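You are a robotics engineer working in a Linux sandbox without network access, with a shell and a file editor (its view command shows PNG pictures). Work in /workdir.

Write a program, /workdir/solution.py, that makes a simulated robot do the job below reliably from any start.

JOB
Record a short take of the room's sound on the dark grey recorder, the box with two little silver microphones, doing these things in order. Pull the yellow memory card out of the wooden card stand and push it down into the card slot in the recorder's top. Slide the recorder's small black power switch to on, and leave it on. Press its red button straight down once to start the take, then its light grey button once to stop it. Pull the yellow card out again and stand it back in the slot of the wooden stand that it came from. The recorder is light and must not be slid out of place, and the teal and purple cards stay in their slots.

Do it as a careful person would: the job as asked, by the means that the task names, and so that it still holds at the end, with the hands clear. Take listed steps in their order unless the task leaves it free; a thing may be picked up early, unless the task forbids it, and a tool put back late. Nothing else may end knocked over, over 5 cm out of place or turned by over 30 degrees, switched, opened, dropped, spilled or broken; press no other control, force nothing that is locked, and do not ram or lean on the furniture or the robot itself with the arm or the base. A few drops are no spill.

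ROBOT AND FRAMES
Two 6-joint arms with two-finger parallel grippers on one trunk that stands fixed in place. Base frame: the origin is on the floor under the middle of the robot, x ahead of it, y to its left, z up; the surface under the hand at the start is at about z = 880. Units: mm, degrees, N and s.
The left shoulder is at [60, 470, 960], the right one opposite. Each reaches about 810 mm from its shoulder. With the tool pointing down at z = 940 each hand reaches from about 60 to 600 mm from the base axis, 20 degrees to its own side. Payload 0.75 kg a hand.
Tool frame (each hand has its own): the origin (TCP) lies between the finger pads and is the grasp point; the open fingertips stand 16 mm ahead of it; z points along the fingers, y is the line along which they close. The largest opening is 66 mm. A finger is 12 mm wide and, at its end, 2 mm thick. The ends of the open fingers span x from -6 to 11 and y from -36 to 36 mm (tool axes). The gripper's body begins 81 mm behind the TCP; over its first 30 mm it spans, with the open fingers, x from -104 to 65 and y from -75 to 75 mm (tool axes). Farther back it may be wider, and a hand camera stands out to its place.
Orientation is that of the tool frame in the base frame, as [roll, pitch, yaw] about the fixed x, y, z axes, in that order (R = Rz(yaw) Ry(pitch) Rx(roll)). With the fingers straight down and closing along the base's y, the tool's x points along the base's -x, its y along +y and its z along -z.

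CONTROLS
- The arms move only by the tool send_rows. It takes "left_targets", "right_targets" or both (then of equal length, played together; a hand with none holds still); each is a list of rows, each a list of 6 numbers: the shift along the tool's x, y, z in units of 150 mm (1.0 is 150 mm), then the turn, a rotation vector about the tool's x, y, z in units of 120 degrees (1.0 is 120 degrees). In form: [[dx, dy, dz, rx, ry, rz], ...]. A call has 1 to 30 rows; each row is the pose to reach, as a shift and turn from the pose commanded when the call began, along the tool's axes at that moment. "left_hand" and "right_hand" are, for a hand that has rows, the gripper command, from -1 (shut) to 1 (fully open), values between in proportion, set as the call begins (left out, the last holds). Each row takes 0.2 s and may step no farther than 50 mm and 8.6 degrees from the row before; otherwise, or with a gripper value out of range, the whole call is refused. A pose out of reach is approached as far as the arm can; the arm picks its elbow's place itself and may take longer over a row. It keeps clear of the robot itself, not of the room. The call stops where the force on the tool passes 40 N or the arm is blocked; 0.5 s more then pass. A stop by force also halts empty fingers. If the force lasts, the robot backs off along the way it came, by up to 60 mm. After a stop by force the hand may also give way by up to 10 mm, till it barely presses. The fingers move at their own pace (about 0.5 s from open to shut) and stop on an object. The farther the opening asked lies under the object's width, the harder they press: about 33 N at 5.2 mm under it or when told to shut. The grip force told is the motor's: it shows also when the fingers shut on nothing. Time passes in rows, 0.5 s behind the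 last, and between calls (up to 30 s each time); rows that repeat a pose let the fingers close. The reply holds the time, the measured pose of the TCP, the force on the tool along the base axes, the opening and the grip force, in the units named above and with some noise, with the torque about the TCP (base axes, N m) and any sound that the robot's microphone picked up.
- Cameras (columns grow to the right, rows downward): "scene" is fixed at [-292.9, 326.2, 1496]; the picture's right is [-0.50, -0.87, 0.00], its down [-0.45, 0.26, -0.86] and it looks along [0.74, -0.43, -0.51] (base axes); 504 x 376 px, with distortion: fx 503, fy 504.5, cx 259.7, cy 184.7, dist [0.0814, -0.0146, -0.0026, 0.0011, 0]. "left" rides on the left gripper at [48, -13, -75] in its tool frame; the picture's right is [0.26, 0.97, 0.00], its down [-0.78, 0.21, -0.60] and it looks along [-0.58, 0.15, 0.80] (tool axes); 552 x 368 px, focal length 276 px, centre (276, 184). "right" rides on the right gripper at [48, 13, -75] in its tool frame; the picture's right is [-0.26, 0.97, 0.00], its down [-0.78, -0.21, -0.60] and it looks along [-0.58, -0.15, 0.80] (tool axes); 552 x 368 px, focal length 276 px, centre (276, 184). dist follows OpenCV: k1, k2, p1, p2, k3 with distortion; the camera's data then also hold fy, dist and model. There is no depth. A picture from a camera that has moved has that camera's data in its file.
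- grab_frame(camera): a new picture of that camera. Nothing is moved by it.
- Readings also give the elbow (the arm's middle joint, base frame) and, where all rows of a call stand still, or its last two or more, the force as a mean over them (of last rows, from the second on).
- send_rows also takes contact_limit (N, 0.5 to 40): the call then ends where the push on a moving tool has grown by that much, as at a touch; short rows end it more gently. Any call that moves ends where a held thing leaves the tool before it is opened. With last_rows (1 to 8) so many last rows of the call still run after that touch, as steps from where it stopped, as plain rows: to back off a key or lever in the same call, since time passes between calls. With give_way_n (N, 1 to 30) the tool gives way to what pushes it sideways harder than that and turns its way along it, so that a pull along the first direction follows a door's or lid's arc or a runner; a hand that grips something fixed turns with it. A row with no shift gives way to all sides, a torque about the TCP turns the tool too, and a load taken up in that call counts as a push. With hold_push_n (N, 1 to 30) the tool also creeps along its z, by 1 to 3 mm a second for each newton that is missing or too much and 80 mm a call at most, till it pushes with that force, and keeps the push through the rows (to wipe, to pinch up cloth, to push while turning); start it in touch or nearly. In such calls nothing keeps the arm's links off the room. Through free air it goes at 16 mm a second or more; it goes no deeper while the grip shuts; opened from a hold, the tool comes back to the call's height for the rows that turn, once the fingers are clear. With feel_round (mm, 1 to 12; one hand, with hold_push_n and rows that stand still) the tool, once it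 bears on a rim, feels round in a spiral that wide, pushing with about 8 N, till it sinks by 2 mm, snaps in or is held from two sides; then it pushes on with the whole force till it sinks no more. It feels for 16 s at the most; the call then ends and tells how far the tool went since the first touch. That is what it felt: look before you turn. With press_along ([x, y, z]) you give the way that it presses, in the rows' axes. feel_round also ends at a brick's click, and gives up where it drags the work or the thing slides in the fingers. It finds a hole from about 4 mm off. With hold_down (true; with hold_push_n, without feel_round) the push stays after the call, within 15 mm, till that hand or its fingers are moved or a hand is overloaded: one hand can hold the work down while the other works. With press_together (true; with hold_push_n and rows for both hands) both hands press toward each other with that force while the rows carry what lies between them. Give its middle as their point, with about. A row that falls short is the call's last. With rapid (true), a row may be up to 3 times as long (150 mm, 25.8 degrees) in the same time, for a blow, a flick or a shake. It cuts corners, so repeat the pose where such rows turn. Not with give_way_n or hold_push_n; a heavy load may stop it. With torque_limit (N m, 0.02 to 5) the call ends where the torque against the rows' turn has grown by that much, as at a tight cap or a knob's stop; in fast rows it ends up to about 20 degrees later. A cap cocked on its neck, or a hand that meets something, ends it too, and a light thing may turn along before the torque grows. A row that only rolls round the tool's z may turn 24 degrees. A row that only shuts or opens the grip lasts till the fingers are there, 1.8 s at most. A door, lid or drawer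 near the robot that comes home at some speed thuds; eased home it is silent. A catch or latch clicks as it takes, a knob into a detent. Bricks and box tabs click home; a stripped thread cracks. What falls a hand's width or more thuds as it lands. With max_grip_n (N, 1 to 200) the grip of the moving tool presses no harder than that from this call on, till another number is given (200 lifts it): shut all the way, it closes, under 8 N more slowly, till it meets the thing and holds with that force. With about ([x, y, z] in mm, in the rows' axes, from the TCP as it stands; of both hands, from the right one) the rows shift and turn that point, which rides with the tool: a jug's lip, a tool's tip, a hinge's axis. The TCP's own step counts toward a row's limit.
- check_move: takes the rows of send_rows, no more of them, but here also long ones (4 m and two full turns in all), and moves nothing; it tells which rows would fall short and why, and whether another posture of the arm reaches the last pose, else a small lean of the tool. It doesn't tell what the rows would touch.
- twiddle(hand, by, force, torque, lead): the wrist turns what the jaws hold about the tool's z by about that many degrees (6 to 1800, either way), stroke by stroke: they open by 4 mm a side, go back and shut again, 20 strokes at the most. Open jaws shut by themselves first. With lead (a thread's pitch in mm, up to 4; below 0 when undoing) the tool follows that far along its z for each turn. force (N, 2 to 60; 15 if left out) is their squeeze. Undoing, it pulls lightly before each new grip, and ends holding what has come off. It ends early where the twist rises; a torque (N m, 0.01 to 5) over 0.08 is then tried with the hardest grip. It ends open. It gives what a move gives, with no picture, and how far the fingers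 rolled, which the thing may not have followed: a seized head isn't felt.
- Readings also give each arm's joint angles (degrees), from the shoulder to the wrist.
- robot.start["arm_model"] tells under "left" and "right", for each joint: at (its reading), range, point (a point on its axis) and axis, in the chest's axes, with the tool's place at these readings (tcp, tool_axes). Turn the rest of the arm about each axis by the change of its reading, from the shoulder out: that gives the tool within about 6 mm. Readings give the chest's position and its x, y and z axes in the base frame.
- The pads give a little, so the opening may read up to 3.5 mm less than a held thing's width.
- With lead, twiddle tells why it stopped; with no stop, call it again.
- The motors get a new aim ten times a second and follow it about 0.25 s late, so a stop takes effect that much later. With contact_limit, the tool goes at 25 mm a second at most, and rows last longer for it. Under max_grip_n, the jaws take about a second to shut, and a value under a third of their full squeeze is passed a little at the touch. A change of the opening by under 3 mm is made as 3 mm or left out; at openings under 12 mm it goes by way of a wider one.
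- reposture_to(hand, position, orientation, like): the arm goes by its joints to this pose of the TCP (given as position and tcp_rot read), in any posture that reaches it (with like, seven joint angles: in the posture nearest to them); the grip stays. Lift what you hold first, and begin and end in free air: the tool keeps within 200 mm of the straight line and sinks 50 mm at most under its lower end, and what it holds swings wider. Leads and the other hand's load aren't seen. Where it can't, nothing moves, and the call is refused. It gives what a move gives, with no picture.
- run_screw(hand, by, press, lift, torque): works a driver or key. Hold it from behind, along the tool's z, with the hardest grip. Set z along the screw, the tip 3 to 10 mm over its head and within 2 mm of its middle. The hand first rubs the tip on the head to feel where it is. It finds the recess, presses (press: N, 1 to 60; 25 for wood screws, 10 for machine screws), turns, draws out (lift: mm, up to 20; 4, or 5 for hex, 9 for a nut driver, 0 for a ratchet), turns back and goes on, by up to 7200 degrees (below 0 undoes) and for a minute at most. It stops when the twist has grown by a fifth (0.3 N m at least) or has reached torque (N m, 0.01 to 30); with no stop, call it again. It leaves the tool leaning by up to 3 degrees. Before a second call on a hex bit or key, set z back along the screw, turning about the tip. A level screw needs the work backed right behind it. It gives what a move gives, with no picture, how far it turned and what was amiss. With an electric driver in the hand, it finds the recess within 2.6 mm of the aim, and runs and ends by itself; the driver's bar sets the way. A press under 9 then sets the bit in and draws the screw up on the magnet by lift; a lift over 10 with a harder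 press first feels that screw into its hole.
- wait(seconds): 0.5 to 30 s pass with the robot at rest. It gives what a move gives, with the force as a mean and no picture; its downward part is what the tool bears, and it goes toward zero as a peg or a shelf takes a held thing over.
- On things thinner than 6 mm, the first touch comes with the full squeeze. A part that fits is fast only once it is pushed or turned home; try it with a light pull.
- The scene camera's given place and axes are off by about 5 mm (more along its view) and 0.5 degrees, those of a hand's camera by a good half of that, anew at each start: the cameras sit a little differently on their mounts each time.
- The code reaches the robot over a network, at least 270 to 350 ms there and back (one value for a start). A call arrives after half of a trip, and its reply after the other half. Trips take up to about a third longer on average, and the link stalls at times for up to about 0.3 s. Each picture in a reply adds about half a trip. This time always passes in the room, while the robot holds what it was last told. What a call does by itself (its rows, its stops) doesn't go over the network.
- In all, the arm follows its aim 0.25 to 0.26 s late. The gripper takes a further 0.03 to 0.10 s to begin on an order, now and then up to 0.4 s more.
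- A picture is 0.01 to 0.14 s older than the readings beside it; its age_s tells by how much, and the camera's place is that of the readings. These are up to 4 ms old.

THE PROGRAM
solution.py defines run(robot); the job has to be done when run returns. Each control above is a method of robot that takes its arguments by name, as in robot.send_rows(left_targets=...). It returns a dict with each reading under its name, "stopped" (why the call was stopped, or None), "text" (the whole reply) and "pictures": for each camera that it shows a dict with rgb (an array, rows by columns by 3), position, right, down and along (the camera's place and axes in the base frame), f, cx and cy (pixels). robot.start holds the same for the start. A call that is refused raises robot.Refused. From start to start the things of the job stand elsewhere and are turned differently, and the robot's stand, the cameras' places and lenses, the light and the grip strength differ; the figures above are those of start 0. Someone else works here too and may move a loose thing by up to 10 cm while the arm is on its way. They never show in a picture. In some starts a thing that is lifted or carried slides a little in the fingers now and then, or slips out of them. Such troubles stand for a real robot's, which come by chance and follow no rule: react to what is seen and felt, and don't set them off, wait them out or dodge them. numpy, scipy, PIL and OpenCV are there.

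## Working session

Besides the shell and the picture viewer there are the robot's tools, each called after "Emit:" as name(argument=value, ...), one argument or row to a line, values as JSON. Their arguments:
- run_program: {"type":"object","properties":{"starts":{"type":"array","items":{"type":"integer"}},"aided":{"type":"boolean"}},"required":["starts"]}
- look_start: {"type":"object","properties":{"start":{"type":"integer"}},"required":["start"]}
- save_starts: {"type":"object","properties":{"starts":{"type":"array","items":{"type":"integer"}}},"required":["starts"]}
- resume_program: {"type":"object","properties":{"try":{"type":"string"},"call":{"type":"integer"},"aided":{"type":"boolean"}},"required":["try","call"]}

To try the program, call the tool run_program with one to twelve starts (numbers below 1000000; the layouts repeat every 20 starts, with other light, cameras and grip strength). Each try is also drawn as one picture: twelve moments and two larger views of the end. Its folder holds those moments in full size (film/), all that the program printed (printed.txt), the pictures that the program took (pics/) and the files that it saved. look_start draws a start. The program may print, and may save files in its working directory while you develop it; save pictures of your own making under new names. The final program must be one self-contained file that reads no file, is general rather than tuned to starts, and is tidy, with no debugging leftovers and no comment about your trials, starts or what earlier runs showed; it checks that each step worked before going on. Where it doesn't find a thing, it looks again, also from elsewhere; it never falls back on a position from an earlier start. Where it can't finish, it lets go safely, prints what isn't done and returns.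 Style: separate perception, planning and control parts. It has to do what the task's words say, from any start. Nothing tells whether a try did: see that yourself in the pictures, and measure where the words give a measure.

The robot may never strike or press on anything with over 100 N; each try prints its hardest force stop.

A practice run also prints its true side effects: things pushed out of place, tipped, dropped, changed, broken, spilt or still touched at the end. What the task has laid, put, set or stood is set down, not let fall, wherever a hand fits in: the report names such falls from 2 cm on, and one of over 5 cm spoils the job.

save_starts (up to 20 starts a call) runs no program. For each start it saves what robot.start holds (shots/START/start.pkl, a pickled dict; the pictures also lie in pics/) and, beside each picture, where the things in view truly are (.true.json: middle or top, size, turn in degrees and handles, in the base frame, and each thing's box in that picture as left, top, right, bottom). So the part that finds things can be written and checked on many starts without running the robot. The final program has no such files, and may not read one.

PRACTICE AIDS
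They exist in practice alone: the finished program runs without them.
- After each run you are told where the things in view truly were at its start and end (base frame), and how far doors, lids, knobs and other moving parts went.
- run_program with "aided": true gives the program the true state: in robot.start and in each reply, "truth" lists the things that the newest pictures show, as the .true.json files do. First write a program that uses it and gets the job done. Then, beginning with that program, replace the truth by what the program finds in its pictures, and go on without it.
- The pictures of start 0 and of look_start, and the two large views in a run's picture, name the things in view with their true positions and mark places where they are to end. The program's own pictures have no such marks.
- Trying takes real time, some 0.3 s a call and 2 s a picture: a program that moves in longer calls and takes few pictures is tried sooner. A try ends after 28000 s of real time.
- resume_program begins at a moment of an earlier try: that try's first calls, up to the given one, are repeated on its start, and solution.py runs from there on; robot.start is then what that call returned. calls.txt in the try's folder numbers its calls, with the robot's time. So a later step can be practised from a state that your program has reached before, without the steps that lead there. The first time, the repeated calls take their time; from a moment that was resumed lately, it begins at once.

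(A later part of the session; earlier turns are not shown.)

```bash
cd /workdir; cat src/g_hand.py src/h_job.py
```

```text
class Hand:
    """Moves the hand by sight, relative to the recorder and the stand."""

    # Viewpoints as (fingertip in the thing's frame, tilts): open fingers frame the thing, shut ones stand beside it.
    OPEN_VIEWS = {RECORDER: ([-10.0, 0.0, 70.0], ROOMY_TILTS), STAND: ([-25.0, 15.0, 60.0], SLANTING_TILTS)}
    SHUT_VIEWS = {RECORDER: ([-80.0, 40.0, 70.0], ROOMY_TILTS), STAND: ([-50.0, 55.0, 60.0], ROOMY_TILTS)}
    DETOURS = [(0, 0), (-20, 70), (-30, -70), (-70, 0)]
    SAFE_HEIGHT, NEAREST_VIEW, DROP = 40.0, 190.0, 1.2

    def __init__(self, robot):
        self.robot, self.arm, self.tracker = robot, Arm(robot), Tracker(robot.start)
        self.home, self.card, self.frame_data = self.arm.reading[:3, 3], None, robot.start["pictures"]["left"]
        self.tracker.take(self.frame_data, self.arm.reading, self.arm.opening)

    # ---- looking

    def picture(self):
        self.frame_data = self.robot.grab_frame(camera="left")["pictures"]["left"]
        picture = self.tracker.take(self.frame_data, self.arm.reading, self.arm.opening)
        if self.card is not None:
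            picture.hide(self.tracker.mount, apply(self.card.pose, card_corners()))
        return picture

    def look(self, thing, widely=True):
        """Returns a new picture that shows a thing, and the camera's pose in its frame."""
        picture = self.picture()
        if not self.tracker.refine(thing, picture, widely):
            raise Setback(f"the {thing.name} isn't where it was")
        return picture, self.tracker.view(thing, picture)

    def overview(self, *things):
        """Takes rough places from both cameras, with the arm here and at home, as it may hide a thing."""
        scene, hand = [], []
        for at_home in (False, True):
            if at_home:
                self.go_home()
            picture = Picture(self.robot.grab_frame(camera="scene")["pictures"]["scene"])
            scene.append((picture, picture.pose))
            picture = self.picture()
            hand.append((picture, self.tracker.camera_pose(picture)))
        for thing in things:
            self.tracker.relocate(thing, [scene, hand], WORK_AREA, WORK_RADIUS)

    def view(self, thing, anchor, detour):
        """Goes to where the hand camera has a good view of a thing that stands at a pose."""
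        point, tilts = (self.OPEN_VIEWS if self.card is None else self.SHUT_VIEWS)[thing]
        viewpoint = frame(anchor[:3, :3], apply(anchor, point) + [*detour, 0.0])
        viewpoint[0, 3] = max(viewpoint[0, 3], self.NEAREST_VIEW)
        self.go_over(viewpoint, np.zeros(3), 25.0, tilts=tilts, opening=FULL_OPENING if self.card is None else None)

    def seek(self, thing, detours):
        """Looks for a thing from around its supposed place; returns what look does, or None."""
        supposed = self.tracker.pose(thing)
        for detour in detours:
            anchor = supposed
            for _ in range(3):
                try:
                    self.view(thing, anchor, detour)
                except Setback:
                    break
                picture = self.picture()
                if not any(detour) and thing in self.tracker.fixed and self.tracker.refine(thing, picture):
                    return picture, self.tracker.view(thing, picture)
                if not self.tracker.relocate(thing, [[(picture, self.tracker.camera_pose(picture))]], supposed[:3, 3], 130.0):
                    break
                self.tracker.refine(thing, picture)
                anchor, detour = self.tracker.pose(thing), (0, 0)
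        return None

    def find(self, thing):
        """Seeks a thing; failing that, takes an overview and seeks it from more sides."""
        sight = self.seek(thing, self.DETOURS[:1])
        if sight is None:
            self.overview(thing)
            sight = self.seek(thing, self.DETOURS)
        if sight is None:
            raise Setback(f"the {thing.name} can't be found")
        return sight

    # ---- moving

    def where(self, thing, tool_point=FINGERTIP):
        return apply(np.linalg.inv(self.tracker.pose(thing)) @ self.tracker.true_pose(self.arm.reading), tool_point)

    def lean_for(self, anchor, point, least):
        return least_lean(self.arm.model, self.arm.joints, lambda lean: self.tracker.reading_for(anchor @ hand_over(point, lean)), least)

    def go_over(self, anchor, point, lean, tool_point=FINGERTIP, tilts=SLIGHT_TILTS, **options):
        """Goes to a point of a frame, with the first tilt that suits the arm."""
        poses = [anchor @ hand_over(np.asarray(point, float), lean, tool_point, tilt) for tilt in tilts]
        self.arm.move(easiest(self.arm.model, self.arm.joints, map(self.tracker.reading_for, poses)), **options)

    def go(self, thing, *arguments, **options):
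        self.go_over(self.tracker.pose(thing), *arguments, **options)

    def steer(self, thing, point, tool_point=FINGERTIP, drop=0.0):
        self.arm.steer(self.tracker.pose(thing)[:3, :3] @ (point - self.where(thing, tool_point)), drop)

    def lower(self, thing, point, tool_point=FINGERTIP, give=14.0):
        """Steps straight down to a point, or till the aim has gone `give` beyond something in the way.

        Returns where the tool's point has got to, and how far the aim is beyond it.
        """
        here, lead = self.where(thing, tool_point), 0.0
        while here[2] > point[2] + self.DROP / 2 and lead <= give:
            self.steer(thing, point, tool_point, self.DROP)
            height, here = here[2], self.where(thing, tool_point)
            lead = max(0.0, lead + self.DROP - (height - here[2]))
        return here, lead

    def settle(self, thing, point, tool_point=FINGERTIP, give=14.0):
        """Like lower, but then takes the aim back so that the hand neither presses nor sinks any farther."""
        lead = self.lower(thing, point, tool_point, give)[1]
        self.arm.shift(UP * (lead + 1.5))
        return self.where(thing, tool_point)

    @property
    def tip(self):
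        return FINGERTIP if self.card is None else self.card.foot

    def lift(self, height, step=6.0):
        """Moves the tip straight up, tilting the hand about it only if the arm is too short otherwise."""
        tip, rotation = apply(self.arm.reading, self.tip) + UP * height, self.arm.reading[:3, :3]
        rotations = [turn([0, -tilt, 0]) @ rotation for tilt in LEAST_TILTS]
        self.arm.move(easiest(self.arm.model, self.arm.joints, [frame(r, tip - r @ self.tip) for r in rotations], 30.0), step)

    def rise(self):
        """Goes straight up till the fingers and the card are above everything on the table."""
        for height in (self.SAFE_HEIGHT / 3, self.SAFE_HEIGHT):
            missing = height - self.where(RECORDER, self.tip)[2]
            if missing > 6.0:
                self.lift(missing)

    def go_home(self):
        """Goes to where the hand began, turned as for work."""
        self.rise()
        self.go_over(np.eye(4), self.home, 10.0, np.zeros(3), LEAST_TILTS)


# ---------------------------------------------------------------------------- the job

class Job:
    """The steps of the job. Each checks its own result and may be run again after a setback."""

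    TRIES = 8
    PINCH = np.array([0.0, 2.0, 8.0])
    CARD_OPENING, BUTTON_LEAN = 23.0, 12.0
    PLAIN_SPOTS = [(-45.0, 45.0, 42.0), (-12.0, 20.0, 30.0), (40.0, 45.0, 42.0)]
    SLOT_SEARCH = [(-0.2, 0.0), (-0.4, 0.2), (-0.2, 1.0), (-1.0, 0.0), (-0.2, -1.0), (0.7, 0.0)]

    def __init__(self, robot):
        self.hand = Hand(robot)
        self.arm, self.tracker = self.hand.arm, self.hand.tracker
        self.stand_slot, self.idle_display, self.misses = None, None, 0

    def steps(self):
        return [("finding the recorder and the yellow card", self.survey),
                ("putting the yellow card into the recorder", self.load_card),
                ("switching the recorder on", lambda: self.attempt(RECORDER, self.switch_on)),
                ("starting the take", lambda: self.attempt(RECORDER, self.press, RED_BUTTON, True)),
                ("stopping the take", lambda: self.attempt(RECORDER, self.press, GREY_BUTTON, False)),
                ("standing the yellow card back in its slot", self.return_card)]

    def attempt(self, thing, step, *arguments):
        """Runs a step at a thing; after a setback the hand rises, finds the thing anew and tries again."""
        for tries in range(1, self.TRIES + 1):
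            try:
                if tries > 1:
                    self.check_grip()
                    self.hand.rise()
                    self.tracker.doubt(thing)
                    self.hand.find(thing)
                return step(*arguments)
            except Setback as setback:
                if tries == self.TRIES:
                    raise
                print(f"Trying again: {setback}.")

    # ---- finding things

    def survey(self):
        self.hand.overview(RECORDER, STAND)
        self.attempt(RECORDER, self.hand.find, RECORDER)
        self.stand_slot = self.attempt(STAND, self.yellow_slot)

    def yellow_slot(self):
        picture, view = self.hand.find(STAND)
        shares = [yellow_share(picture, view, slot) for slot in STAND_SLOTS]
        self.shares = shares
        if max(shares) < 0.3:
            raise Setback("no yellow card shows in the stand")
        return STAND_SLOTS[int(np.argmax(shares))]

    # ---- the card

    def load_card(self):
        self.attempt(STAND, self.pull_card, STAND, self.stand_slot)
        self.attempt(RECORDER, self.push_card, RECORDER, RECORDER_SLOT)

    def return_card(self):
        self.attempt(RECORDER, self.pull_card, RECORDER, RECORDER_SLOT)
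        self.attempt(STAND, self.push_card, STAND, self.stand_slot)

    def card_lean(self):
        """One lean that serves both slots, since the card keeps its angle in the fingers."""
        places = ((STAND, self.stand_slot), (RECORDER, RECORDER_SLOT))
        return max(self.hand.lean_for(self.tracker.pose(thing), slot + UP * 35, 25.0) for thing, slot in places)

    def check_grip(self):
        if self.hand.card is not None and self.arm.opening < 0.3:
            self.hand.card = None
            raise Failure("the card has slipped out of the fingers")

    def pull_card(self, thing, slot):
        hand, lean = self.hand, self.card_lean()
        if hand.card is not None:
            return
        hand.go(thing, slot + [0, 2, 48], lean, tilts=LEAST_TILTS, opening=FULL_OPENING)
        hand.look(thing)
        hand.go(thing, slot + [0, 2, 28], lean, opening=self.CARD_OPENING)
        hand.look(thing)
        hand.lower(thing, slot + self.PINCH + UP * 6)
        hand.look(thing, widely=False)
        if np.any(np.abs(hand.settle(thing, slot + self.PINCH) - slot - self.PINCH) > [1.6, 2.5, 3.5]):
            raise Setback("the fingers didn't get round the card")
        standing = self.tracker.pose(thing) @ frame(np.eye(3), slot - UP * SLOT_DEPTH)
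        card = HeldCard(np.linalg.inv(self.tracker.true_pose(self.arm.reading)) @ standing)
        self.arm.grip(0.0, rows=4)
        if not 0.3 < self.arm.opening < CARD_SIZE[0] + 1.5:
            self.arm.grip(self.CARD_OPENING)
            raise Setback("the fingers didn't shut on the card")
        hand.card, self.misses = card, 0
        hand.lift(22.0, step=4.0)
        self.tracker.doubt(thing)
        self.check_grip()
        self.tracker.empty_slot[thing] = slot
        hand.rise()

    def measure_card(self):
        """Holds the card over a plain place by the stand, and sees how it sits in the fingers."""
        hand = self.hand
        for spot_by_stand in self.PLAIN_SPOTS:
            lean = max(min(hand.card.lean, MOST_LEAN), hand.lean_for(self.tracker.pose(STAND), np.array(spot_by_stand) + UP * 20, 10.0))
            hand.go(STAND, spot_by_stand, lean, hand.card.foot, tilts=LEAST_TILTS)
            self.tracker.refine(STAND, hand.picture(), widely=False)
            self.check_grip()
            if hand.card.measure(hand.frame_data, self.tracker.mount):
                return
        raise Setback("the card doesn't show clearly between the fingers")

    def push_card(self, thing, slot):
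        hand = self.hand
        if hand.card is not None:
            self.measure_card()
            self.insert_card(thing, slot)
        hand.go(thing, slot + [-25, 0, 55], 25.0, tilts=SLANTING_TILTS, opening=FULL_OPENING)
        self.share = yellow_share(*hand.look(thing), slot)
        if self.share < 0.3:
            raise Setback(f"the yellow card doesn't show in the {thing.name}'s slot")

    def line_up(self, thing, slot):
        """Steers the card's foot down to the slot's mouth; a pass that drifts off is begun anew."""
        hand, foot = self.hand, self.hand.card.foot
        lean = np.clip(hand.card.lean, hand.lean_for(self.tracker.pose(thing), slot + UP * 25, 5.0), MOST_LEAN)
        hand.go(thing, slot + [-8, 28, 44], lean, foot, tilts=LEAST_TILTS)
        hand.look(thing)
        for leeway in (0.7, 0.8, 0.9, np.inf):
            hand.go(thing, slot + UP * 32, lean, foot, tilts=LEAST_TILTS)
            hand.look(thing)
            hand.go(thing, slot + UP * 18, lean, foot, step=5.0)
            hand.look(thing)
            hand.lower(thing, slot + UP * 7, foot)
            hand.look(thing, widely=False)
            if np.abs(hand.lower(thing, slot + UP * 2.2, foot, give=7.0)[0] - slot)[:2].max() < leeway:
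                return

    def insert_card(self, thing, slot):
        hand, foot = self.hand, self.hand.card.foot
        aim = slot + [*self.SLOT_SEARCH[self.misses % len(self.SLOT_SEARCH)], 0.0]
        self.line_up(thing, aim)
        depth = -hand.lower(thing, aim - UP * 4, foot, give=5.0)[0][2]
        if depth > 2.0:
            depth = -hand.lower(thing, aim - UP * (SLOT_DEPTH - 2), foot, give=9.0)[0][2]
        if depth < SLOT_DEPTH / 2:
            self.misses += 1
            raise Setback(f"the card doesn't slip into the {thing.name}'s slot")
        hand.settle(thing, aim - UP * (SLOT_DEPTH + 8), foot, give=4.5)
        hand.card = None
        self.arm.grip(self.CARD_OPENING)
        hand.lift(35.0)
        self.tracker.doubt(thing)
        self.tracker.empty_slot[thing] = None

    # ---- the recorder's controls

    def switch_on(self):
        """Pinches the switch with the fingers centred just beyond on: the front finger slides it there."""
        hand, on = self.hand, SWITCH_OFF + [SWITCH_TRAVEL + 1.8, 0.0, 0.0]
        lean = hand.lean_for(self.tracker.pose(RECORDER), on + UP * 45, 15.0)
        hand.go(RECORDER, on + UP * 35, lean, tilts=LEAST_TILTS, opening=FULL_OPENING)
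        travel = switch_travel(*hand.look(RECORDER))
        if travel is None or travel < SWITCH_TRAVEL - 1.0:
            hand.go(RECORDER, on + [0, 2, 12], lean, FINGERTIP_CORNER, step=5.0, opening=46.0)
            hand.look(RECORDER)
            if hand.settle(RECORDER, on + [0, 2, -4.5], FINGERTIP_CORNER)[2] > SWITCH_OFF[2] - 2:
                raise Setback("the fingers are blocked above the switch")
            for opening in (30.0, 20.0, 13.0, 8.0):
                self.arm.grip(opening, rows=4, force=8)
            self.arm.grip(20.0, force=8)
            hand.lift(35.0)
            self.tracker.doubt(RECORDER)
            travel = switch_travel(*hand.look(RECORDER))
        self.travel = travel
        if travel is None or travel < SWITCH_TRAVEL - 1.2:
            raise Setback("the switch hasn't reached on")

    def read_display(self):
        self.hand.go(RECORDER, [-12, 15, 55], self.BUTTON_LEAN, tilts=ROOMY_TILTS, opening=FULL_OPENING)
        sight = self.hand.look(RECORDER)
        if not display_is_lit(*sight):
            raise Setback("the display is dark")
        return display_image(*sight)

    def is_recording(self):
        image = self.read_display()
        if self.idle_display is None:
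            self.idle_display = image
        self.like = likeness(image, self.idle_display)
        return self.like < 0.55

    def press(self, button, to_record):
        """Presses a button once with the shut fingers, unless the display shows that it has been done."""
        hand, lean = self.hand, self.BUTTON_LEAN
        if self.is_recording() == to_record:
            return
        hand.go(RECORDER, button + UP * 28, lean, FINGERTIP_CORNER, ROOMY_TILTS, opening=0.0)
        hand.go(RECORDER, button + UP * 13, lean, FINGERTIP_CORNER, ROOMY_TILTS, step=6.0)
        hand.look(RECORDER, widely=False)
        hand.lower(RECORDER, button + UP * 3, FINGERTIP_CORNER)
        clicks = self.arm.clicks
        for angle in (1.7, 0.9, 0.6):
            self.arm.nod(*np.linspace(0.0, -angle, 4)[1:])
            if self.arm.clicks > clicks:
                break
        self.arm.nod(4.0, 7.5)
        if self.is_recording() != to_record:
            raise Setback("the display doesn't show that the button was pressed")

    # ---- ending

    def withdraw(self):
        """Leaves the hand empty and clear; a card that is still held is set down on the table."""
        hand = self.hand
        if hand.card is not None:
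            hand.rise()
            spot_on_table = np.array([-45.0, 0.0, -STAND_SIZE[2]])
            lean = hand.lean_for(self.tracker.pose(STAND), spot_on_table + UP * 60, 15.0)
            hand.go(STAND, spot_on_table + UP * 60, lean, hand.card.foot, tilts=LEAST_TILTS)
            hand.go(STAND, spot_on_table + UP * 12, lean, hand.card.foot, tilts=LEAST_TILTS, step=6.0)
            hand.lower(STAND, spot_on_table - UP * 5, hand.card.foot, give=3.0)
            hand.card = None
        if self.arm.opening < self.CARD_OPENING:
            self.arm.grip(self.CARD_OPENING)
        hand.go_home()


def run(robot):
    job = Job(robot)
    steps = job.steps()
    try:
        while steps:
            steps[0][1]()
            steps.pop(0)
        print("The take is recorded and the yellow card is back in the stand.")
    except (Failure, robot.Refused) as failure:
        print(f"Stopped because {failure}. Not done: {'; '.join(name for name, _ in steps)}.")
    try:
        job.withdraw()
    except (Failure, robot.Refused) as failure:
        print(f"The hand couldn't withdraw: {failure}.")
```

```bash
cd /workdir; cat src/e_plan.py src/f_arm.py src/b_spot.py
```

```text
# ---------------------------------------------------------------------------- planning

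WAIST, SHOULDER, ELBOW, FOREARM, WRIST, ROLL = range(6)
MOST_LEAN, EASY_BEND = 35.0, 38.0

# Tilts of the hand towards the robot, in the order of choice. A tilt adds reach and keeps the wrist
# away from what stands behind the things; the card needs little of it, its label is seen best with much.
SLIGHT_TILTS = (0, 2, 4)
LEAST_TILTS = range(0, 37, 3)
ROOMY_TILTS = (*range(12, 37, 3), 8, 4, 0)
SLANTING_TILTS = (25, 30, 35, 20, 15, 10, 5, 0)


class ArmModel:
    """The left arm's kinematics. Of the seven joint readings, six belong to moving joints."""

    MOVING = [0, 1, 3, 4, 5, 6]

    def __init__(self, start):
        model = start["arm_model"]["left"]
        chest = frame(nearest_rotation(start["chest axes"]), start["chest position"])
        self.zero = np.array(model["at"])[self.MOVING]
        self.limits = np.array(model["range"])[self.MOVING].T
        self.pivots = apply(chest, model["point"])[self.MOVING]
        self.axes = unit(np.array(model["axis"])[self.MOVING]) @ chest[:3, :3].T
        self.tool = chest @ frame(nearest_rotation(model["tool_axes"]), model["tcp"])

    def forward(self, joints, point=(0.0, 0.0, 0.0)):
        """The tool's pose, and the Jacobian (mm and degrees per degree) of a point of the tool."""
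        carried, axes, pivots = np.eye(4), [], []
        for axis, pivot, rotation in zip(self.axes, self.pivots, turn(self.axes * (joints - self.zero)[:, None])):
            axes.append(carried[:3, :3] @ axis)
            pivots.append(apply(carried, pivot))
            carried = carried @ frame(rotation, pivot - rotation @ pivot)
        pose = carried @ self.tool
        return pose, np.vstack([np.radians(np.cross(axes, apply(pose, point) - pivots)).T, np.transpose(axes)])

    def solve(self, target, joints, margin=1.0):
        """The joint angles for a pose, found from nearby ones; None if it is out of reach."""
        joints = np.array(joints, float)
        for _ in range(60):
            pose, jacobian = self.forward(joints)
            error = np.r_[target[:3, 3] - pose[:3, 3], turn_vector(target[:3, :3] @ pose[:3, :3].T)]
            if np.abs(error).max() < 1e-3:
                return joints if np.all((joints > self.limits[0] + margin) & (joints < self.limits[1] - margin)) else None
            step = np.linalg.lstsq(jacobian, error, rcond=None)[0]
            joints += step * min(1.0, 10.0 / np.abs(step).max())
        return None


def hand_over(point, lean, tool_point=FINGERTIP, tilt=0.0):
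    """The tool's pose in a thing's frame, with a point of the tool at a point of the thing.

    The fingers close along the thing's x and point down. They lean by `lean` so that the wrist is
    on the thing's left, which brings it nearer to the shoulder, and by `tilt` towards its front.
    """
    rotation = turn([0, -tilt, 0]) @ np.array([[0.0, -1, 0], [-1, 0, 0], [0, 0, -1]]) @ turn([0, lean, 0])
    return frame(rotation, point - rotation @ tool_point)


def least_lean(model, joints, reading_at, least):
    """The least lean at which the arm reaches a pose with the elbow well bent."""
    for lean in np.arange(least, MOST_LEAN, 2.0):
        solution = model.solve(reading_at(lean), joints)
        if solution is not None and solution[ELBOW] > EASY_BEND + 4.0:
            return lean
    return MOST_LEAN


def easiest(model, joints, readings, bend=EASY_BEND):
    """The first of some poses that bends the elbow so far and is clear of the joints' limits, else the best."""
    def ease(reading):
        solution = model.solve(reading, joints, margin=6.0)
        return 0.0 if solution is None else min(solution[ELBOW], bend)

    return max(readings, key=ease)


def joint_path(model, joints, poses):
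    """The joint angles along some poses, bridging those out of reach on the way; None if the last one is."""
    known = {0: joints}
    for index, pose in enumerate(poses, 1):
        solution = model.solve(pose, known[max(known)])
        if solution is not None:
            known[index] = solution
    if len(poses) not in known:
        return None
    return np.transpose([np.interp(np.arange(len(poses)) + 1, list(known), angles) for angles in zip(*known.values())])


def straight_path(start, end, step, turn_step=5.0):
    """Poses along the straight way from one pose to another, without the first."""
    shift, rotation = end[:3, 3] - start[:3, 3], turn_vector(end[:3, :3] @ start[:3, :3].T)
    count = int(max(np.linalg.norm(shift) / step, np.linalg.norm(rotation) / turn_step)) + 1
    return [frame(turn(rotation * k) @ start[:3, :3], start[:3, 3] + shift * k) for k in np.arange(1, count + 1) / count]


# ---------------------------------------------------------------------------- control

class Arm:
    """Drives the left arm so that its readings, not its commands, arrive.

    A joint only follows once its aim leads it by the friction's worth (`PLAY`) beyond the sag
    under its load (`offset`). The aim is kept in joint angles, and both are added to it.
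    """

    PLAY = np.array([0.12, 1.05, 0.3, 0.08, 0.1, 0.08])
    MOST_STOPS = 4

    def __init__(self, robot):
        self.robot, self.model, self.clicks, self.stops = robot, ArmModel(robot.start), 0, 0
        self.read(robot.start)
        self.aim, self.offset, self.waist_direction = self.joints.copy(), np.zeros(6), 1

    def read(self, reply):
        self.reply, self.reading, self.opening = reply, tool_reading(reply), reply["left_opening"]
        self.clicks += str(reply.get("heard")).count("click")
        told = np.array(reply["left_joint angles"])[ArmModel.MOVING]
        exact = self.model.solve(self.reading, told)
        self.joints = told if exact is None else exact

    def send(self, aims, opening=None, force=200):
        """Plays a list of joint aims; the fingers go to an opening, if one is given, with at most that force."""
        options = {} if opening is None else {"left_hand": 2 * opening / FULL_OPENING - 1, "max_grip_n": force}
        for first in range(0, len(aims), 30):
            back = np.linalg.inv(self.model.forward(self.aim)[0])
            steps = [back @ self.model.forward(aim)[0] for aim in aims[first:first + 30]]
            rows = [[*(step[:3, 3] / 150.0), *(turn_vector(step[:3, :3]) / 120.0)] for step in steps]
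            self.read(self.robot.send_rows(left_targets=np.array(rows).tolist(), **options))
            self.aim = np.array(aims[first:first + 30][-1])
            if self.reply["stopped"]:
                self.aim, self.stops = self.joints + self.offset, self.stops + 1
                raise (Setback if self.stops < self.MOST_STOPS else Failure)(f"the arm was {self.reply['stopped']}")

    def learn_offset(self, before, direction):
        moved = np.abs(self.joints - before) > 0.15
        sliding = moved & (np.abs(direction) > 0.9)
        slack = self.aim - self.joints - self.offset
        explained = np.where(sliding, np.sign(direction) * self.PLAY, np.clip(slack, -1.2 * self.PLAY, 1.2 * self.PLAY))
        self.offset += np.clip(slack - explained, -1.0, 1.0)

    def move(self, reading, step=20.0, opening=None):
        """Goes straight through free air till the tool reads about so."""
        before = self.joints
        path = joint_path(self.model, before, straight_path(self.reading, reading, step))
        if path is None:
            raise Setback("a pose is out of the arm's reach")
        direction, aims = np.clip((self.aim - before - self.offset) / self.PLAY, -1, 1), []
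        for joints, following in zip([before, *path], path):
            direction = np.clip(direction + (following - joints) / 0.04, -1, 1)
            if not aims:
                aims.append(joints + self.offset + 0.9 * direction * self.PLAY)
            aims.append(following + self.offset + direction * self.PLAY)
        self.send(aims + aims[-1:] * (3 if path[-1][ELBOW] < 55.0 else 0), opening)
        self.learn_offset(before, direction)
        self.waist_direction = 1 if direction[WAIST] > 0 else -1

    def shift(self, shift, rows=1):
        """Shifts the aim a little without turning it."""
        change = np.linalg.solve(self.model.forward(self.joints)[1], [*shift, 0, 0, 0])
        self.send([self.aim + change * (row + 1) / rows for row in range(rows)])

    def steer(self, error, drop):
        """One step down that also works against a level error.

        The outward part is kept so small that shoulder and elbow don't reverse. The waist sticks
        and jumps, so it is left alone while it is near enough.
        """
        lever = self.model.forward(self.joints)[1][:3, WAIST]
        sideways = unit(lever)
        outward = np.cross(sideways, UP)
        swing = np.clip(0.7 * error @ sideways, -0.9, 0.9) * (abs(error @ sideways) > 0.5)
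        if swing * self.waist_direction < 0:
            self.waist_direction *= -1
            swing += self.waist_direction * 1.5 * self.PLAY[WAIST] * np.linalg.norm(lever)
        self.shift(swing * sideways + np.clip(0.5 * error @ outward, -0.7, 0.7) * outward - drop * UP)

    def nod(self, *angles):
        """Raises or lowers the tool by the shoulder alone, an angle a row: it goes straight and drags nothing along."""
        upward = np.eye(6)[SHOULDER] * np.sign(self.model.forward(self.joints)[1][2, SHOULDER])
        self.send([self.aim + upward * angle for angle in angles])

    def grip(self, opening, rows=3, force=200):
        self.send([self.aim] * rows, opening, force)


# ---------------------------------------------------------------------------- perception: colours

def ramp(values, low, high):
    return np.clip((values - low) / (high - low), 0.0, 1.0)


def colour_maps(picture):
    """How much each pixel looks red, wooden, yellow, amber, dark or light grey, from 0 to 1."""
    rgb = cv2.GaussianBlur(picture.rgb, (0, 0), 0.6) + 5.0
    grey = rgb.mean(2)
    low, high = np.percentile(grey[picture.clear > 0], [60, 95])
    neutral = (picture.clear > 0) & (grey >= low) & (grey <= high) & (np.ptp(rgb, axis=2) < 0.35 * grey)
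    rgb /= np.median(rgb[neutral], axis=0) if neutral.sum() > 200 else high
    warm, sunny = np.log(rgb[..., 0] / rgb[..., 1]), np.log(rgb[..., 1] / rgb[..., 2])
    body = cv2.medianBlur((np.clip(rgb.mean(2), 0, 2) * 127).astype(np.uint8), 3) / 127.0
    dark = ramp(body, 0.62, 0.45) * ramp(np.hypot(warm, sunny), 0.5, 0.3)
    return {
        "red": ramp(warm, 0.3, 0.55) * ramp(sunny, 0.4, 0.25),
        "wood": ramp(sunny, 0.17, 0.3) * ramp(sunny, 0.85, 0.65) * ramp(warm, 0.02, 0.1) * ramp(warm, 0.7, 0.5),
        "yellow": ramp(sunny - 1.5 * warm, 0.35, 0.6) * ramp(warm, -0.3, -0.15),
        "amber": ramp(sunny, 0.5, 0.7) * ramp(warm, 0.0, 0.1),
        "dark": dark,
        "light": ramp(body, 0.42, 0.62) * ramp(np.hypot(warm, sunny), 0.35, 0.2),
    }


def patch(centre, size, hole=(0.0, 0.0)):
    """A test for lying in a level rectangle, but not in a smaller one about the same centre."""
    def contains(x, y):
        dx, dy = 2 * np.abs(x - centre[0]), 2 * np.abs(y - centre[1])
        return (dx < size[0]) & (dy < size[1]) & ~((dx < hole[0]) & (dy < hole[1]))
    return contains


RECORDER_LOOKS = [("red", 3, patch(RED_BUTTON, (14, 22))), ("dark", 2, patch(RED_BUTTON, (42, 52), (26, 34))),
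                  ("light", 2, patch(GREY_BUTTON, (14, 22))), ("dark", 1, patch(GREY_BUTTON, (42, 52), (26, 34))),
                  ("dark", 2, patch((0, -48), (96, 60))), ("dark", 1, patch((15, 25), (70, 110))),
                  ("dark", -2, patch((0, 0), (170, 210), (140, 196)))]
STAND_LOOKS = [("wood", 3, patch((0, 0), (40, 130))), ("wood", -1, patch((0, 0), (80, 110), (56, 110))),
               ("wood", -1, patch((0, 0), (40, 170), (40, 146)))]


YAWS, CELL = range(-90, 91, 10), 3.0


def pattern_scores(picture, pose, looks, points):
    """How well a pattern of colours shows at each yaw and each point of a level grid, from -1 to 1."""
    maps = colour_maps(picture)
    pixels = picture.project(pose, points).astype(np.float32)
    plane = {name: (2 * cv2.remap(maps[name].astype(np.float32), pixels, None, cv2.INTER_LINEAR) - 1) * picture.shows(pixels)
             for name, _, _ in looks}
    x, y = np.meshgrid(*[np.arange(-36, 37) * CELL] * 2, indexing="ij")
    scores = []
    for yaw in np.radians(YAWS):
        kernels = dict.fromkeys(plane, 0.0)
        for name, weight, contains in looks:
            inside = contains(np.cos(yaw) * x + np.sin(yaw) * y, np.cos(yaw) * y - np.sin(yaw) * x)
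            kernels[name] = kernels[name] + weight * inside / inside.sum()
        score = sum(cv2.filter2D(plane[name], -1, kernel, borderType=cv2.BORDER_CONSTANT) for name, kernel in kernels.items())
        scores.append(cv2.GaussianBlur(score, (0, 0), 0.7))
    return np.array(scores) / sum(abs(weight) for _, weight, _ in looks)


def spot(cameras, looks, centre, radius):
    """Where near a point a pattern of colours shows best: (score, (x, y, yaw)).

    Each camera is a list of (picture, pose) and adds its best score; they need agree only roughly.
    """
    points = grid(centre, 0, 1, [2 * radius + 180] * 2, CELL)
    total = 0.0
    for sights in cameras:
        scores = np.max([pattern_scores(picture, pose, looks, points) for picture, pose in sights], axis=0)
        total = total + 0.25 * scores + 0.75 * maximum_filter(scores, (3, 17, 17))
    total[:, np.linalg.norm(points - centre, axis=2) > radius] = -1.0
    yaw, row, column = np.unravel_index(total.argmax(), total.shape)
    return total.max(), np.array([*points[row, column, :2], YAWS[yaw]])
```

```bash
cd /workdir; cat src/z_dev.py tools/exp6.py tools/build.sh tools/ed.py; cat src/d_read.py
```

```text
# ---- dev
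import pickle as _pk
class _Log:
    def __init__(s,r): s._r=r; s.start=r.start; s.calls=[]; s.notes=[]
    def __getattr__(s,n):
        f=getattr(s._r,n)
        def g(**k):
            r=f(**k); s.calls.append((n,k,{a:b for a,b in r.items() if a not in('pictures',)},{c:{a:b for a,b in p.items()} for c,p in r.get('pictures',{}).items()})); return r
        return g
_run=run
def note(*a): LOG.notes.append((len(LOG.calls),)+a)
def _wrap(cls,name,after):
    f=getattr(cls,name)
    def g(s,*a,**k):
        r=f(s,*a,**k);after(s,r,*a,**k);return r
    setattr(cls,name,g)
def _r(x,n=1): return np.round(x,n).tolist() if x is not None else None
_wrap(Tracker,'refine',lambda s,r,th,P,*a,**k:(note('look',s.state.copy(),s.mount.copy(),P.reading.copy(),HAND.arm.opening,th is STAND,r,s.empty_slot[STAND],None if HAND.card is None else HAND.card.pose.copy()),note('t','refine',th.name[:4],('glance' if k or a==(False,) else 'main'),r,getattr(s,'quality',0),_r(s.state))))
_wrap(Tracker,'relocate',lambda s,r,th,*a:note('t','relocate',th.name[:4],_r(s.last_score,2),_r(s.state[th.own])))
_wrap(Tracker,'calibrate',lambda s,r,d:note('t','calib',_r(s.mount_quality,2),_r(s.mount[:3,3])))
_wrap(Hand,'lower',lambda s,r,th,p,*a,**k:note('t','lower',_r(r[0]-[p[0],p[1],0]),_r(r[1])))
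_wrap(HeldCard,'measure',lambda s,r,*a:note('t','card',r,s.quality[0],_r(s.quality[1]),_r(s.foot),_r(s.lean)))
_wrap(Arm,'move',lambda s,r,t,*a,**k:note('t','move',_r(s.reading[:3,3]-t[:3,3]),_r(s.offset),_r(s.joints[2])))
def _wf(name):
    f=globals()[name]
    def g(*a):
        r=f(*a);note('t',name,_r(r,2));return r
    globals()[name]=g
for _n in ('yellow_share','switch_travel','likeness'): _wf(_n)
def _set(s,r,*a): globals()['HAND']=s
_wrap(Hand,'__init__',_set)
_print=print
def print(*a): note('t','PRINT',*a);_print(len(LOG.calls),*a)
def run(robot):
    global LOG
    L=LOG=_Log(robot); L.Refused=robot.Refused
    np.set_printoptions(precision=1,suppress=True,linewidth=170)
    try: _run(L)
    finally: _pk.dump((robot.start,L.calls,L.notes),open('log.pkl','wb'))


_attempt=Job.attempt
def _att(self,thing,step,*a):
    if step.__name__!='yellow_slot':
        rng=np.random.default_rng(int(self.arm.reply['clock']*10))
        while True:
            an=rng.uniform(0,6.3);d=rng.uniform(20,100)*np.array([np.cos(an),np.sin(an)])
            if d[0]<25: break
        d=np.r_[d,rng.uniform(-15,15)];self.tracker.state[thing.own]+=d
        print('FAKE',step.__name__,d.round())
    return _attempt(self,thing,step,*a)
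Job.attempt=_att
#!/bin/bash
# build.sh final | dev | exp FILE
cd /workdir
case $1 in
 final) cat src/[a-y]_*.py > solution.py;;
 dev) cat src/[a-y]_*.py src/z_*.py > solution.py;;
 exp) cat src/[a-y]_*.py $2 src/z_dev.py > solution.py;;
esac
python -m py_compile solution.py && wc -l solution.py
def edit(p,*pairs):
    p='/workdir/src/'+p;s=open(p).read()
    for old,new in pairs:
        if isinstance(old,tuple):
            a=s.index(old[0]);b=s.index(old[1],a) if old[1] else len(s);s=s[:a]+new+s[b:]
        else:
            assert s.count(old)==1,(p,old,s.count(old));s=s.replace(old,new)
    open(p,'w').write(s)
# ---------------------------------------------------------------------------- perception: card, switch, display

def colour_share(picture, view, colour, points):
    """How much of a colour shows at some points; what is hidden counts as none."""
    pixels = picture.project(view, points)
    values = map_coordinates(colour_maps(picture)[colour], [pixels[..., 1], pixels[..., 0]], order=1)
    return float((values * picture.shows(pixels)).mean())


def yellow_share(picture, view, slot):
    """How yellow it is where the label of a card standing in a slot would be."""
    return colour_share(picture, view, "yellow", grid(slot + [-1.0, 0.0, 9.0], 1, 2, (14.0, 10.0), 1.0))


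def switch_travel(picture, view):
    """How far the white stripe on the power switch stands from off; None if it doesn't show."""
    cell, margin = 0.2, 4.0
    pixels = picture.project(view, grid(SWITCH_OFF + [SWITCH_TRAVEL / 2, 0, 0], 0, 1, (SWITCH_TRAVEL + 2 * margin, 6.0), cell))
    profile = np.median(picture.sample(GREY, pixels), axis=1)
    ridge = gaussian_filter1d(profile, 3.0) - gaussian_filter1d(profile, 12.0)
    peak = ridge.argmax()
    return peak * cell - margin if picture.shows(pixels[peak]).all() and ridge[peak] > 15.0 else None


def display_image(picture, view):
    """The display's brightness, seen squarely; NaN where it is hidden."""
    pixels = picture.project(view, grid(DISPLAY, 0, 1, np.subtract(DISPLAY_SIZE, 6.0), 0.5))
    return np.where(picture.shows(pixels), cv2.GaussianBlur(picture.sample(RED, pixels), (0, 0), 1.5), np.nan)


def display_is_lit(picture, view):
    return colour_share(picture, view, "amber", grid(DISPLAY, 0, 1, np.subtract(DISPLAY_SIZE, 6.0), 2.0)) > 0.15


def likeness(first, second):
    """The correlation of two display images."""
    shown = np.isfinite(first + second)
    if shown.mean() < 0.5:
        raise Setback("the display is hidden")
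    return float(np.corrcoef(first[shown], second[shown])[0, 1])


class HeldCard:
    """The card's pose in the tool frame. Between the pads it can only slide and roll in its own plane."""

    SPREAD = np.diag([0.4, 5.0, 1.0, 10.0]) ** 2

    def __init__(self, pose):
        across, up = np.array([0.0, -1.0, 0.0]), unit(pose[:3, 2] * [1, 0, 1])
        self.pose = frame(np.transpose([across, np.cross(up, across), up]), pose[:3, 3] * [1, 0, 1])

    @property
    def foot(self):
        return self.pose[:3, 3]

    @property
    def lean(self):
        """The tool's lean at which the card stands upright."""
        return float(np.degrees(np.arctan2(self.pose[0, 2], -self.pose[2, 2])))

    def outline(self, data, mount):
        """The picture without the fingers, which hide all but the card's far end."""
        picture = Picture(data)
        for body in finger_bodies(0.0):
            picture.hide(mount, body, margin=3)
        return picture

    def measure(self, data, mount):
        """Fits the card's outline against a light background; tells whether that worked."""
        picture = self.outline(data, mount)
        pivot = apply(np.linalg.inv(self.pose), FINGERTIP - [0, 0, 4]) * [0, 1, 1]

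        def pose_of(x):
            rotation = turn([x[3], 0.0, 0.0])
            return self.pose @ frame(rotation, x[:3] + pivot - rotation @ pivot)

        def view_of(x):
            return np.linalg.inv(pose_of(x)) @ mount

        def fit_from(state):
            for reaches in ((6, 4), (3, 2)):
                edges = card_edges(view_of(state)[:3, 3])
                fit = fit_edges(picture, edges, view_of, np.zeros(4), self.SPREAD, reaches, state, least=10.0)
                state = fit.state
            directions = np.abs(edges.along).argmax(1)
            return np.mean([fit.fitting[directions == axis].sum() / max(fit.seen[directions == axis].sum(), 2) for axis in range(3)]), fit

        best_score, best = 0.0, None
        for slide, roll in itertools.product((0, -2.5, 2.5, -5, 5), (0, -8, 8, -16, 16)):
            score, fit = fit_from(np.array([0.0, slide, 0.0, roll]))
            if score > best_score + 0.05:
                best_score, best = score, fit
            if best_score > 0.9:
                break
        self.quality = (round(best_score, 2), None if best is None else best.state)
        if best_score < 0.8:
            return False
        self.pose = pose_of(best.state)
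        return True
```

```bash
cd /workdir; cat tools/wrong.py tools/right.py tools/sum.py tools/dv.py; ls -d runs/* | wc -l; ls runs | tail -12
```

```text
# wrong.py RUNGLOB : agreement reached from wrong priors
exec(open('tools/dv.py').read())
rng=np.random.default_rng(0);R=collections.defaultdict(list)
for d in sorted(glob.glob('runs/'+sys.argv[1]+'*')):
    run=pickle.load(open(d+'/log.pkl','rb'))
    for n in run[2]:
        if n[1]!='look' or not n[7]: continue
        for rep in range(3):
            K,P,th=lookat(run,n[0]);true=K.state[th.own].copy()
            K.covariance=np.diag(np.r_[.5,.5,.5,1,2,2,1,2,2,1]**2)
            a=rng.uniform(0,6.3);r=rng.uniform(15,100)
            K.state[th.own]+=[r*np.cos(a),r*np.sin(a),rng.uniform(-10,10)*(rep>0)]
            ok=K.refine(th,P);err=np.linalg.norm(K.state[th.own][:2]-true[:2])
            if err>3: R[th.name,'card' if n[9] is not None else 'open' if n[5]>60 else 'narrow'].append((K.quality[2],ok,d[5:],n[0],K.quality,(K.state[th.own]-true).round()))
for k,v in R.items():
    q=np.array([x[0] for x in v]);print(k,len(v),np.percentile(q,[50,90,99,100]).round(2),sum(x[1] for x in v))
    for x in sorted(v,key=lambda x:-x[0])[:3]: print('    ',x[2:])
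# right.py RUNGLOB.. : agreement from the right prior
exec(open('tools/dv.py').read())
R=collections.defaultdict(list)
for g in sys.argv[1:]:
  for d in sorted(glob.glob('runs/'+g+'*')):
    run=pickle.load(open(d+'/log.pkl','rb'))
    for n in run[2]:
        if n[1]!='look' or not n[7] or n[6]: continue
        K,P,th=lookat(run,n[0]);true=K.state[th.own].copy();w0=K.view(th,P)
        K.covariance=np.diag(np.r_[.5,.5,.5,1,2,2,1,2,2,1]**2)
        ok=K.refine(th,P,widely=False)
        pt=RECORDER_SLOT;cam=lambda v:apply(np.linalg.inv(v),pt)
        R[th.name,'card' if n[9] is not None else 'open' if n[5]>60 else 'narrow'].append((K.quality[2],K.quality[0],np.linalg.norm(cam(w0)-cam(K.view(th,P))),d[5:],n[0]))
for k,v in R.items():
    q=np.array([x[:3] for x in v]);print(k,len(v),np.percentile(q[:,0],[0,2,10,50]).round(2),q[:,1].min(),np.percentile(q[:,2],[50,90,100]),[x[3:] for x in sorted(v)[:3]])
# sum.py RUNGLOB : clicks, reads
import sys,pickle,glob,numpy as np
for d in sorted(glob.glob('runs/'+sys.argv[1]+'*')):
    if not glob.glob(d+'/log.pkl'): continue
    s,c,n=pickle.load(open(d+'/log.pkl','rb'));T=[x for x in n if x[1]=='t']
    print(d[5:],'heard',[(i,x[2]['heard']) for i,x in enumerate(c,1) if x[2].get('heard')],'sw',[x[3] for x in T if x[2]=='switch_travel'],'like',[x[3] for x in T if x[2]=='likeness'],'yel',[x[3] for x in T if x[2]=='yellow_share'],'minagree',min(x[6][2] for x in T if x[2]=='refine' and x[4]=='main' and x[5]),'mount',[x[3] for x in T if x[2]=='calib'][-1:])
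import sys,pickle,glob,time
sys.path.insert(0,'tools')
exec(''.join(open(f).read() for f in sorted(glob.glob('src/[a-y]_*.py'))))
np.set_printoptions(precision=2,suppress=True,linewidth=170)
def loadrun(run): return pickle.load(open(glob.glob('runs/'+run+'*')[0]+'/log.pkl','rb'))
def gam(a,g=.7): return (255*(np.clip(a,0,255)/255.)**g).astype(np.uint8)
def lookat(run,call):
    s,calls,notes=run
    n=[n for n in notes if n[0]==call and n[1]=='look'][-1]
    K=Tracker(s);K.state=n[2].copy();K.mount=n[3];K.mount_quality=1;K.last_reading=n[4];K.empty_slot={STAND:next((a for a in STAND_SLOTS if n[8] is not None and (a==n[8]).all()),None),RECORDER:None if n[8] is not None and n[9] is None else RECORDER_SLOT};P=K.take(calls[call-1][3]['left'],n[4],n[5])
    if n[9] is not None: P.hide(K.mount,apply(n[9],card_corners()))
    return K,P,(STAND if n[6] else RECORDER)
def fitpic(run,call,box=(0,0,552,368),sc=1):
    K,P,th=lookat(run,call);v=K.view(th,P);E=recorder_edges(K.empty_slot[th]) if th is RECORDER else stand_edges(v[:3,3],K.empty_slot[th])
    P.rgb=P.rgb*(.75+.25*P.clear[...,None]);im=overlay(P,[(v,E)],box,sc);cv2.putText(im,str(call),(4,16),0,.55,(0,255,255),2);return im
def overlay(P,items,box=(0,0,552,368),sc=2,g=.7,reach=3):
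    im=cv2.resize(gam(P.rgb[box[1]:box[3],box[0]:box[2]],g),None,fx=sc,fy=sc,interpolation=cv2.INTER_CUBIC)
    for pose,E in items:
        S=EdgeSearch(P,pose,E,reach);px,ok=S.peaks();e=((px-S.pixels)*S.normal).sum(1)
        for p,o,d,v in zip(S.pixels,ok,e,S.visible):
            if v: cv2.circle(im,tuple(np.round((p+.5-box[:2])*sc-.5).astype(int)),1,(0,255,0) if o and abs(d)<.8 else (0,200,255) if o else (255,0,0),-1)
    return im
def save(ims,cols):
    ims=list(ims);h=max(i.shape[0] for i in ims);w=max(i.shape[1] for i in ims);ims=[np.pad(i,((0,h-i.shape[0]),(0,w-i.shape[1]),(0,0))) for i in ims]
    while len(ims)%cols: ims.append(ims[0]*0)
    cv2.imwrite('pics/a.png',np.vstack([np.hstack(ims[i:i+cols]) for i in range(0,len(ims),cols)])[:,:,::-1])
56
024_start100
024_start101
024_start103
024_start105
024_start112
024_start113
025_start102
025_start116
025_start118
028_start102
028_start45
028_start76
```

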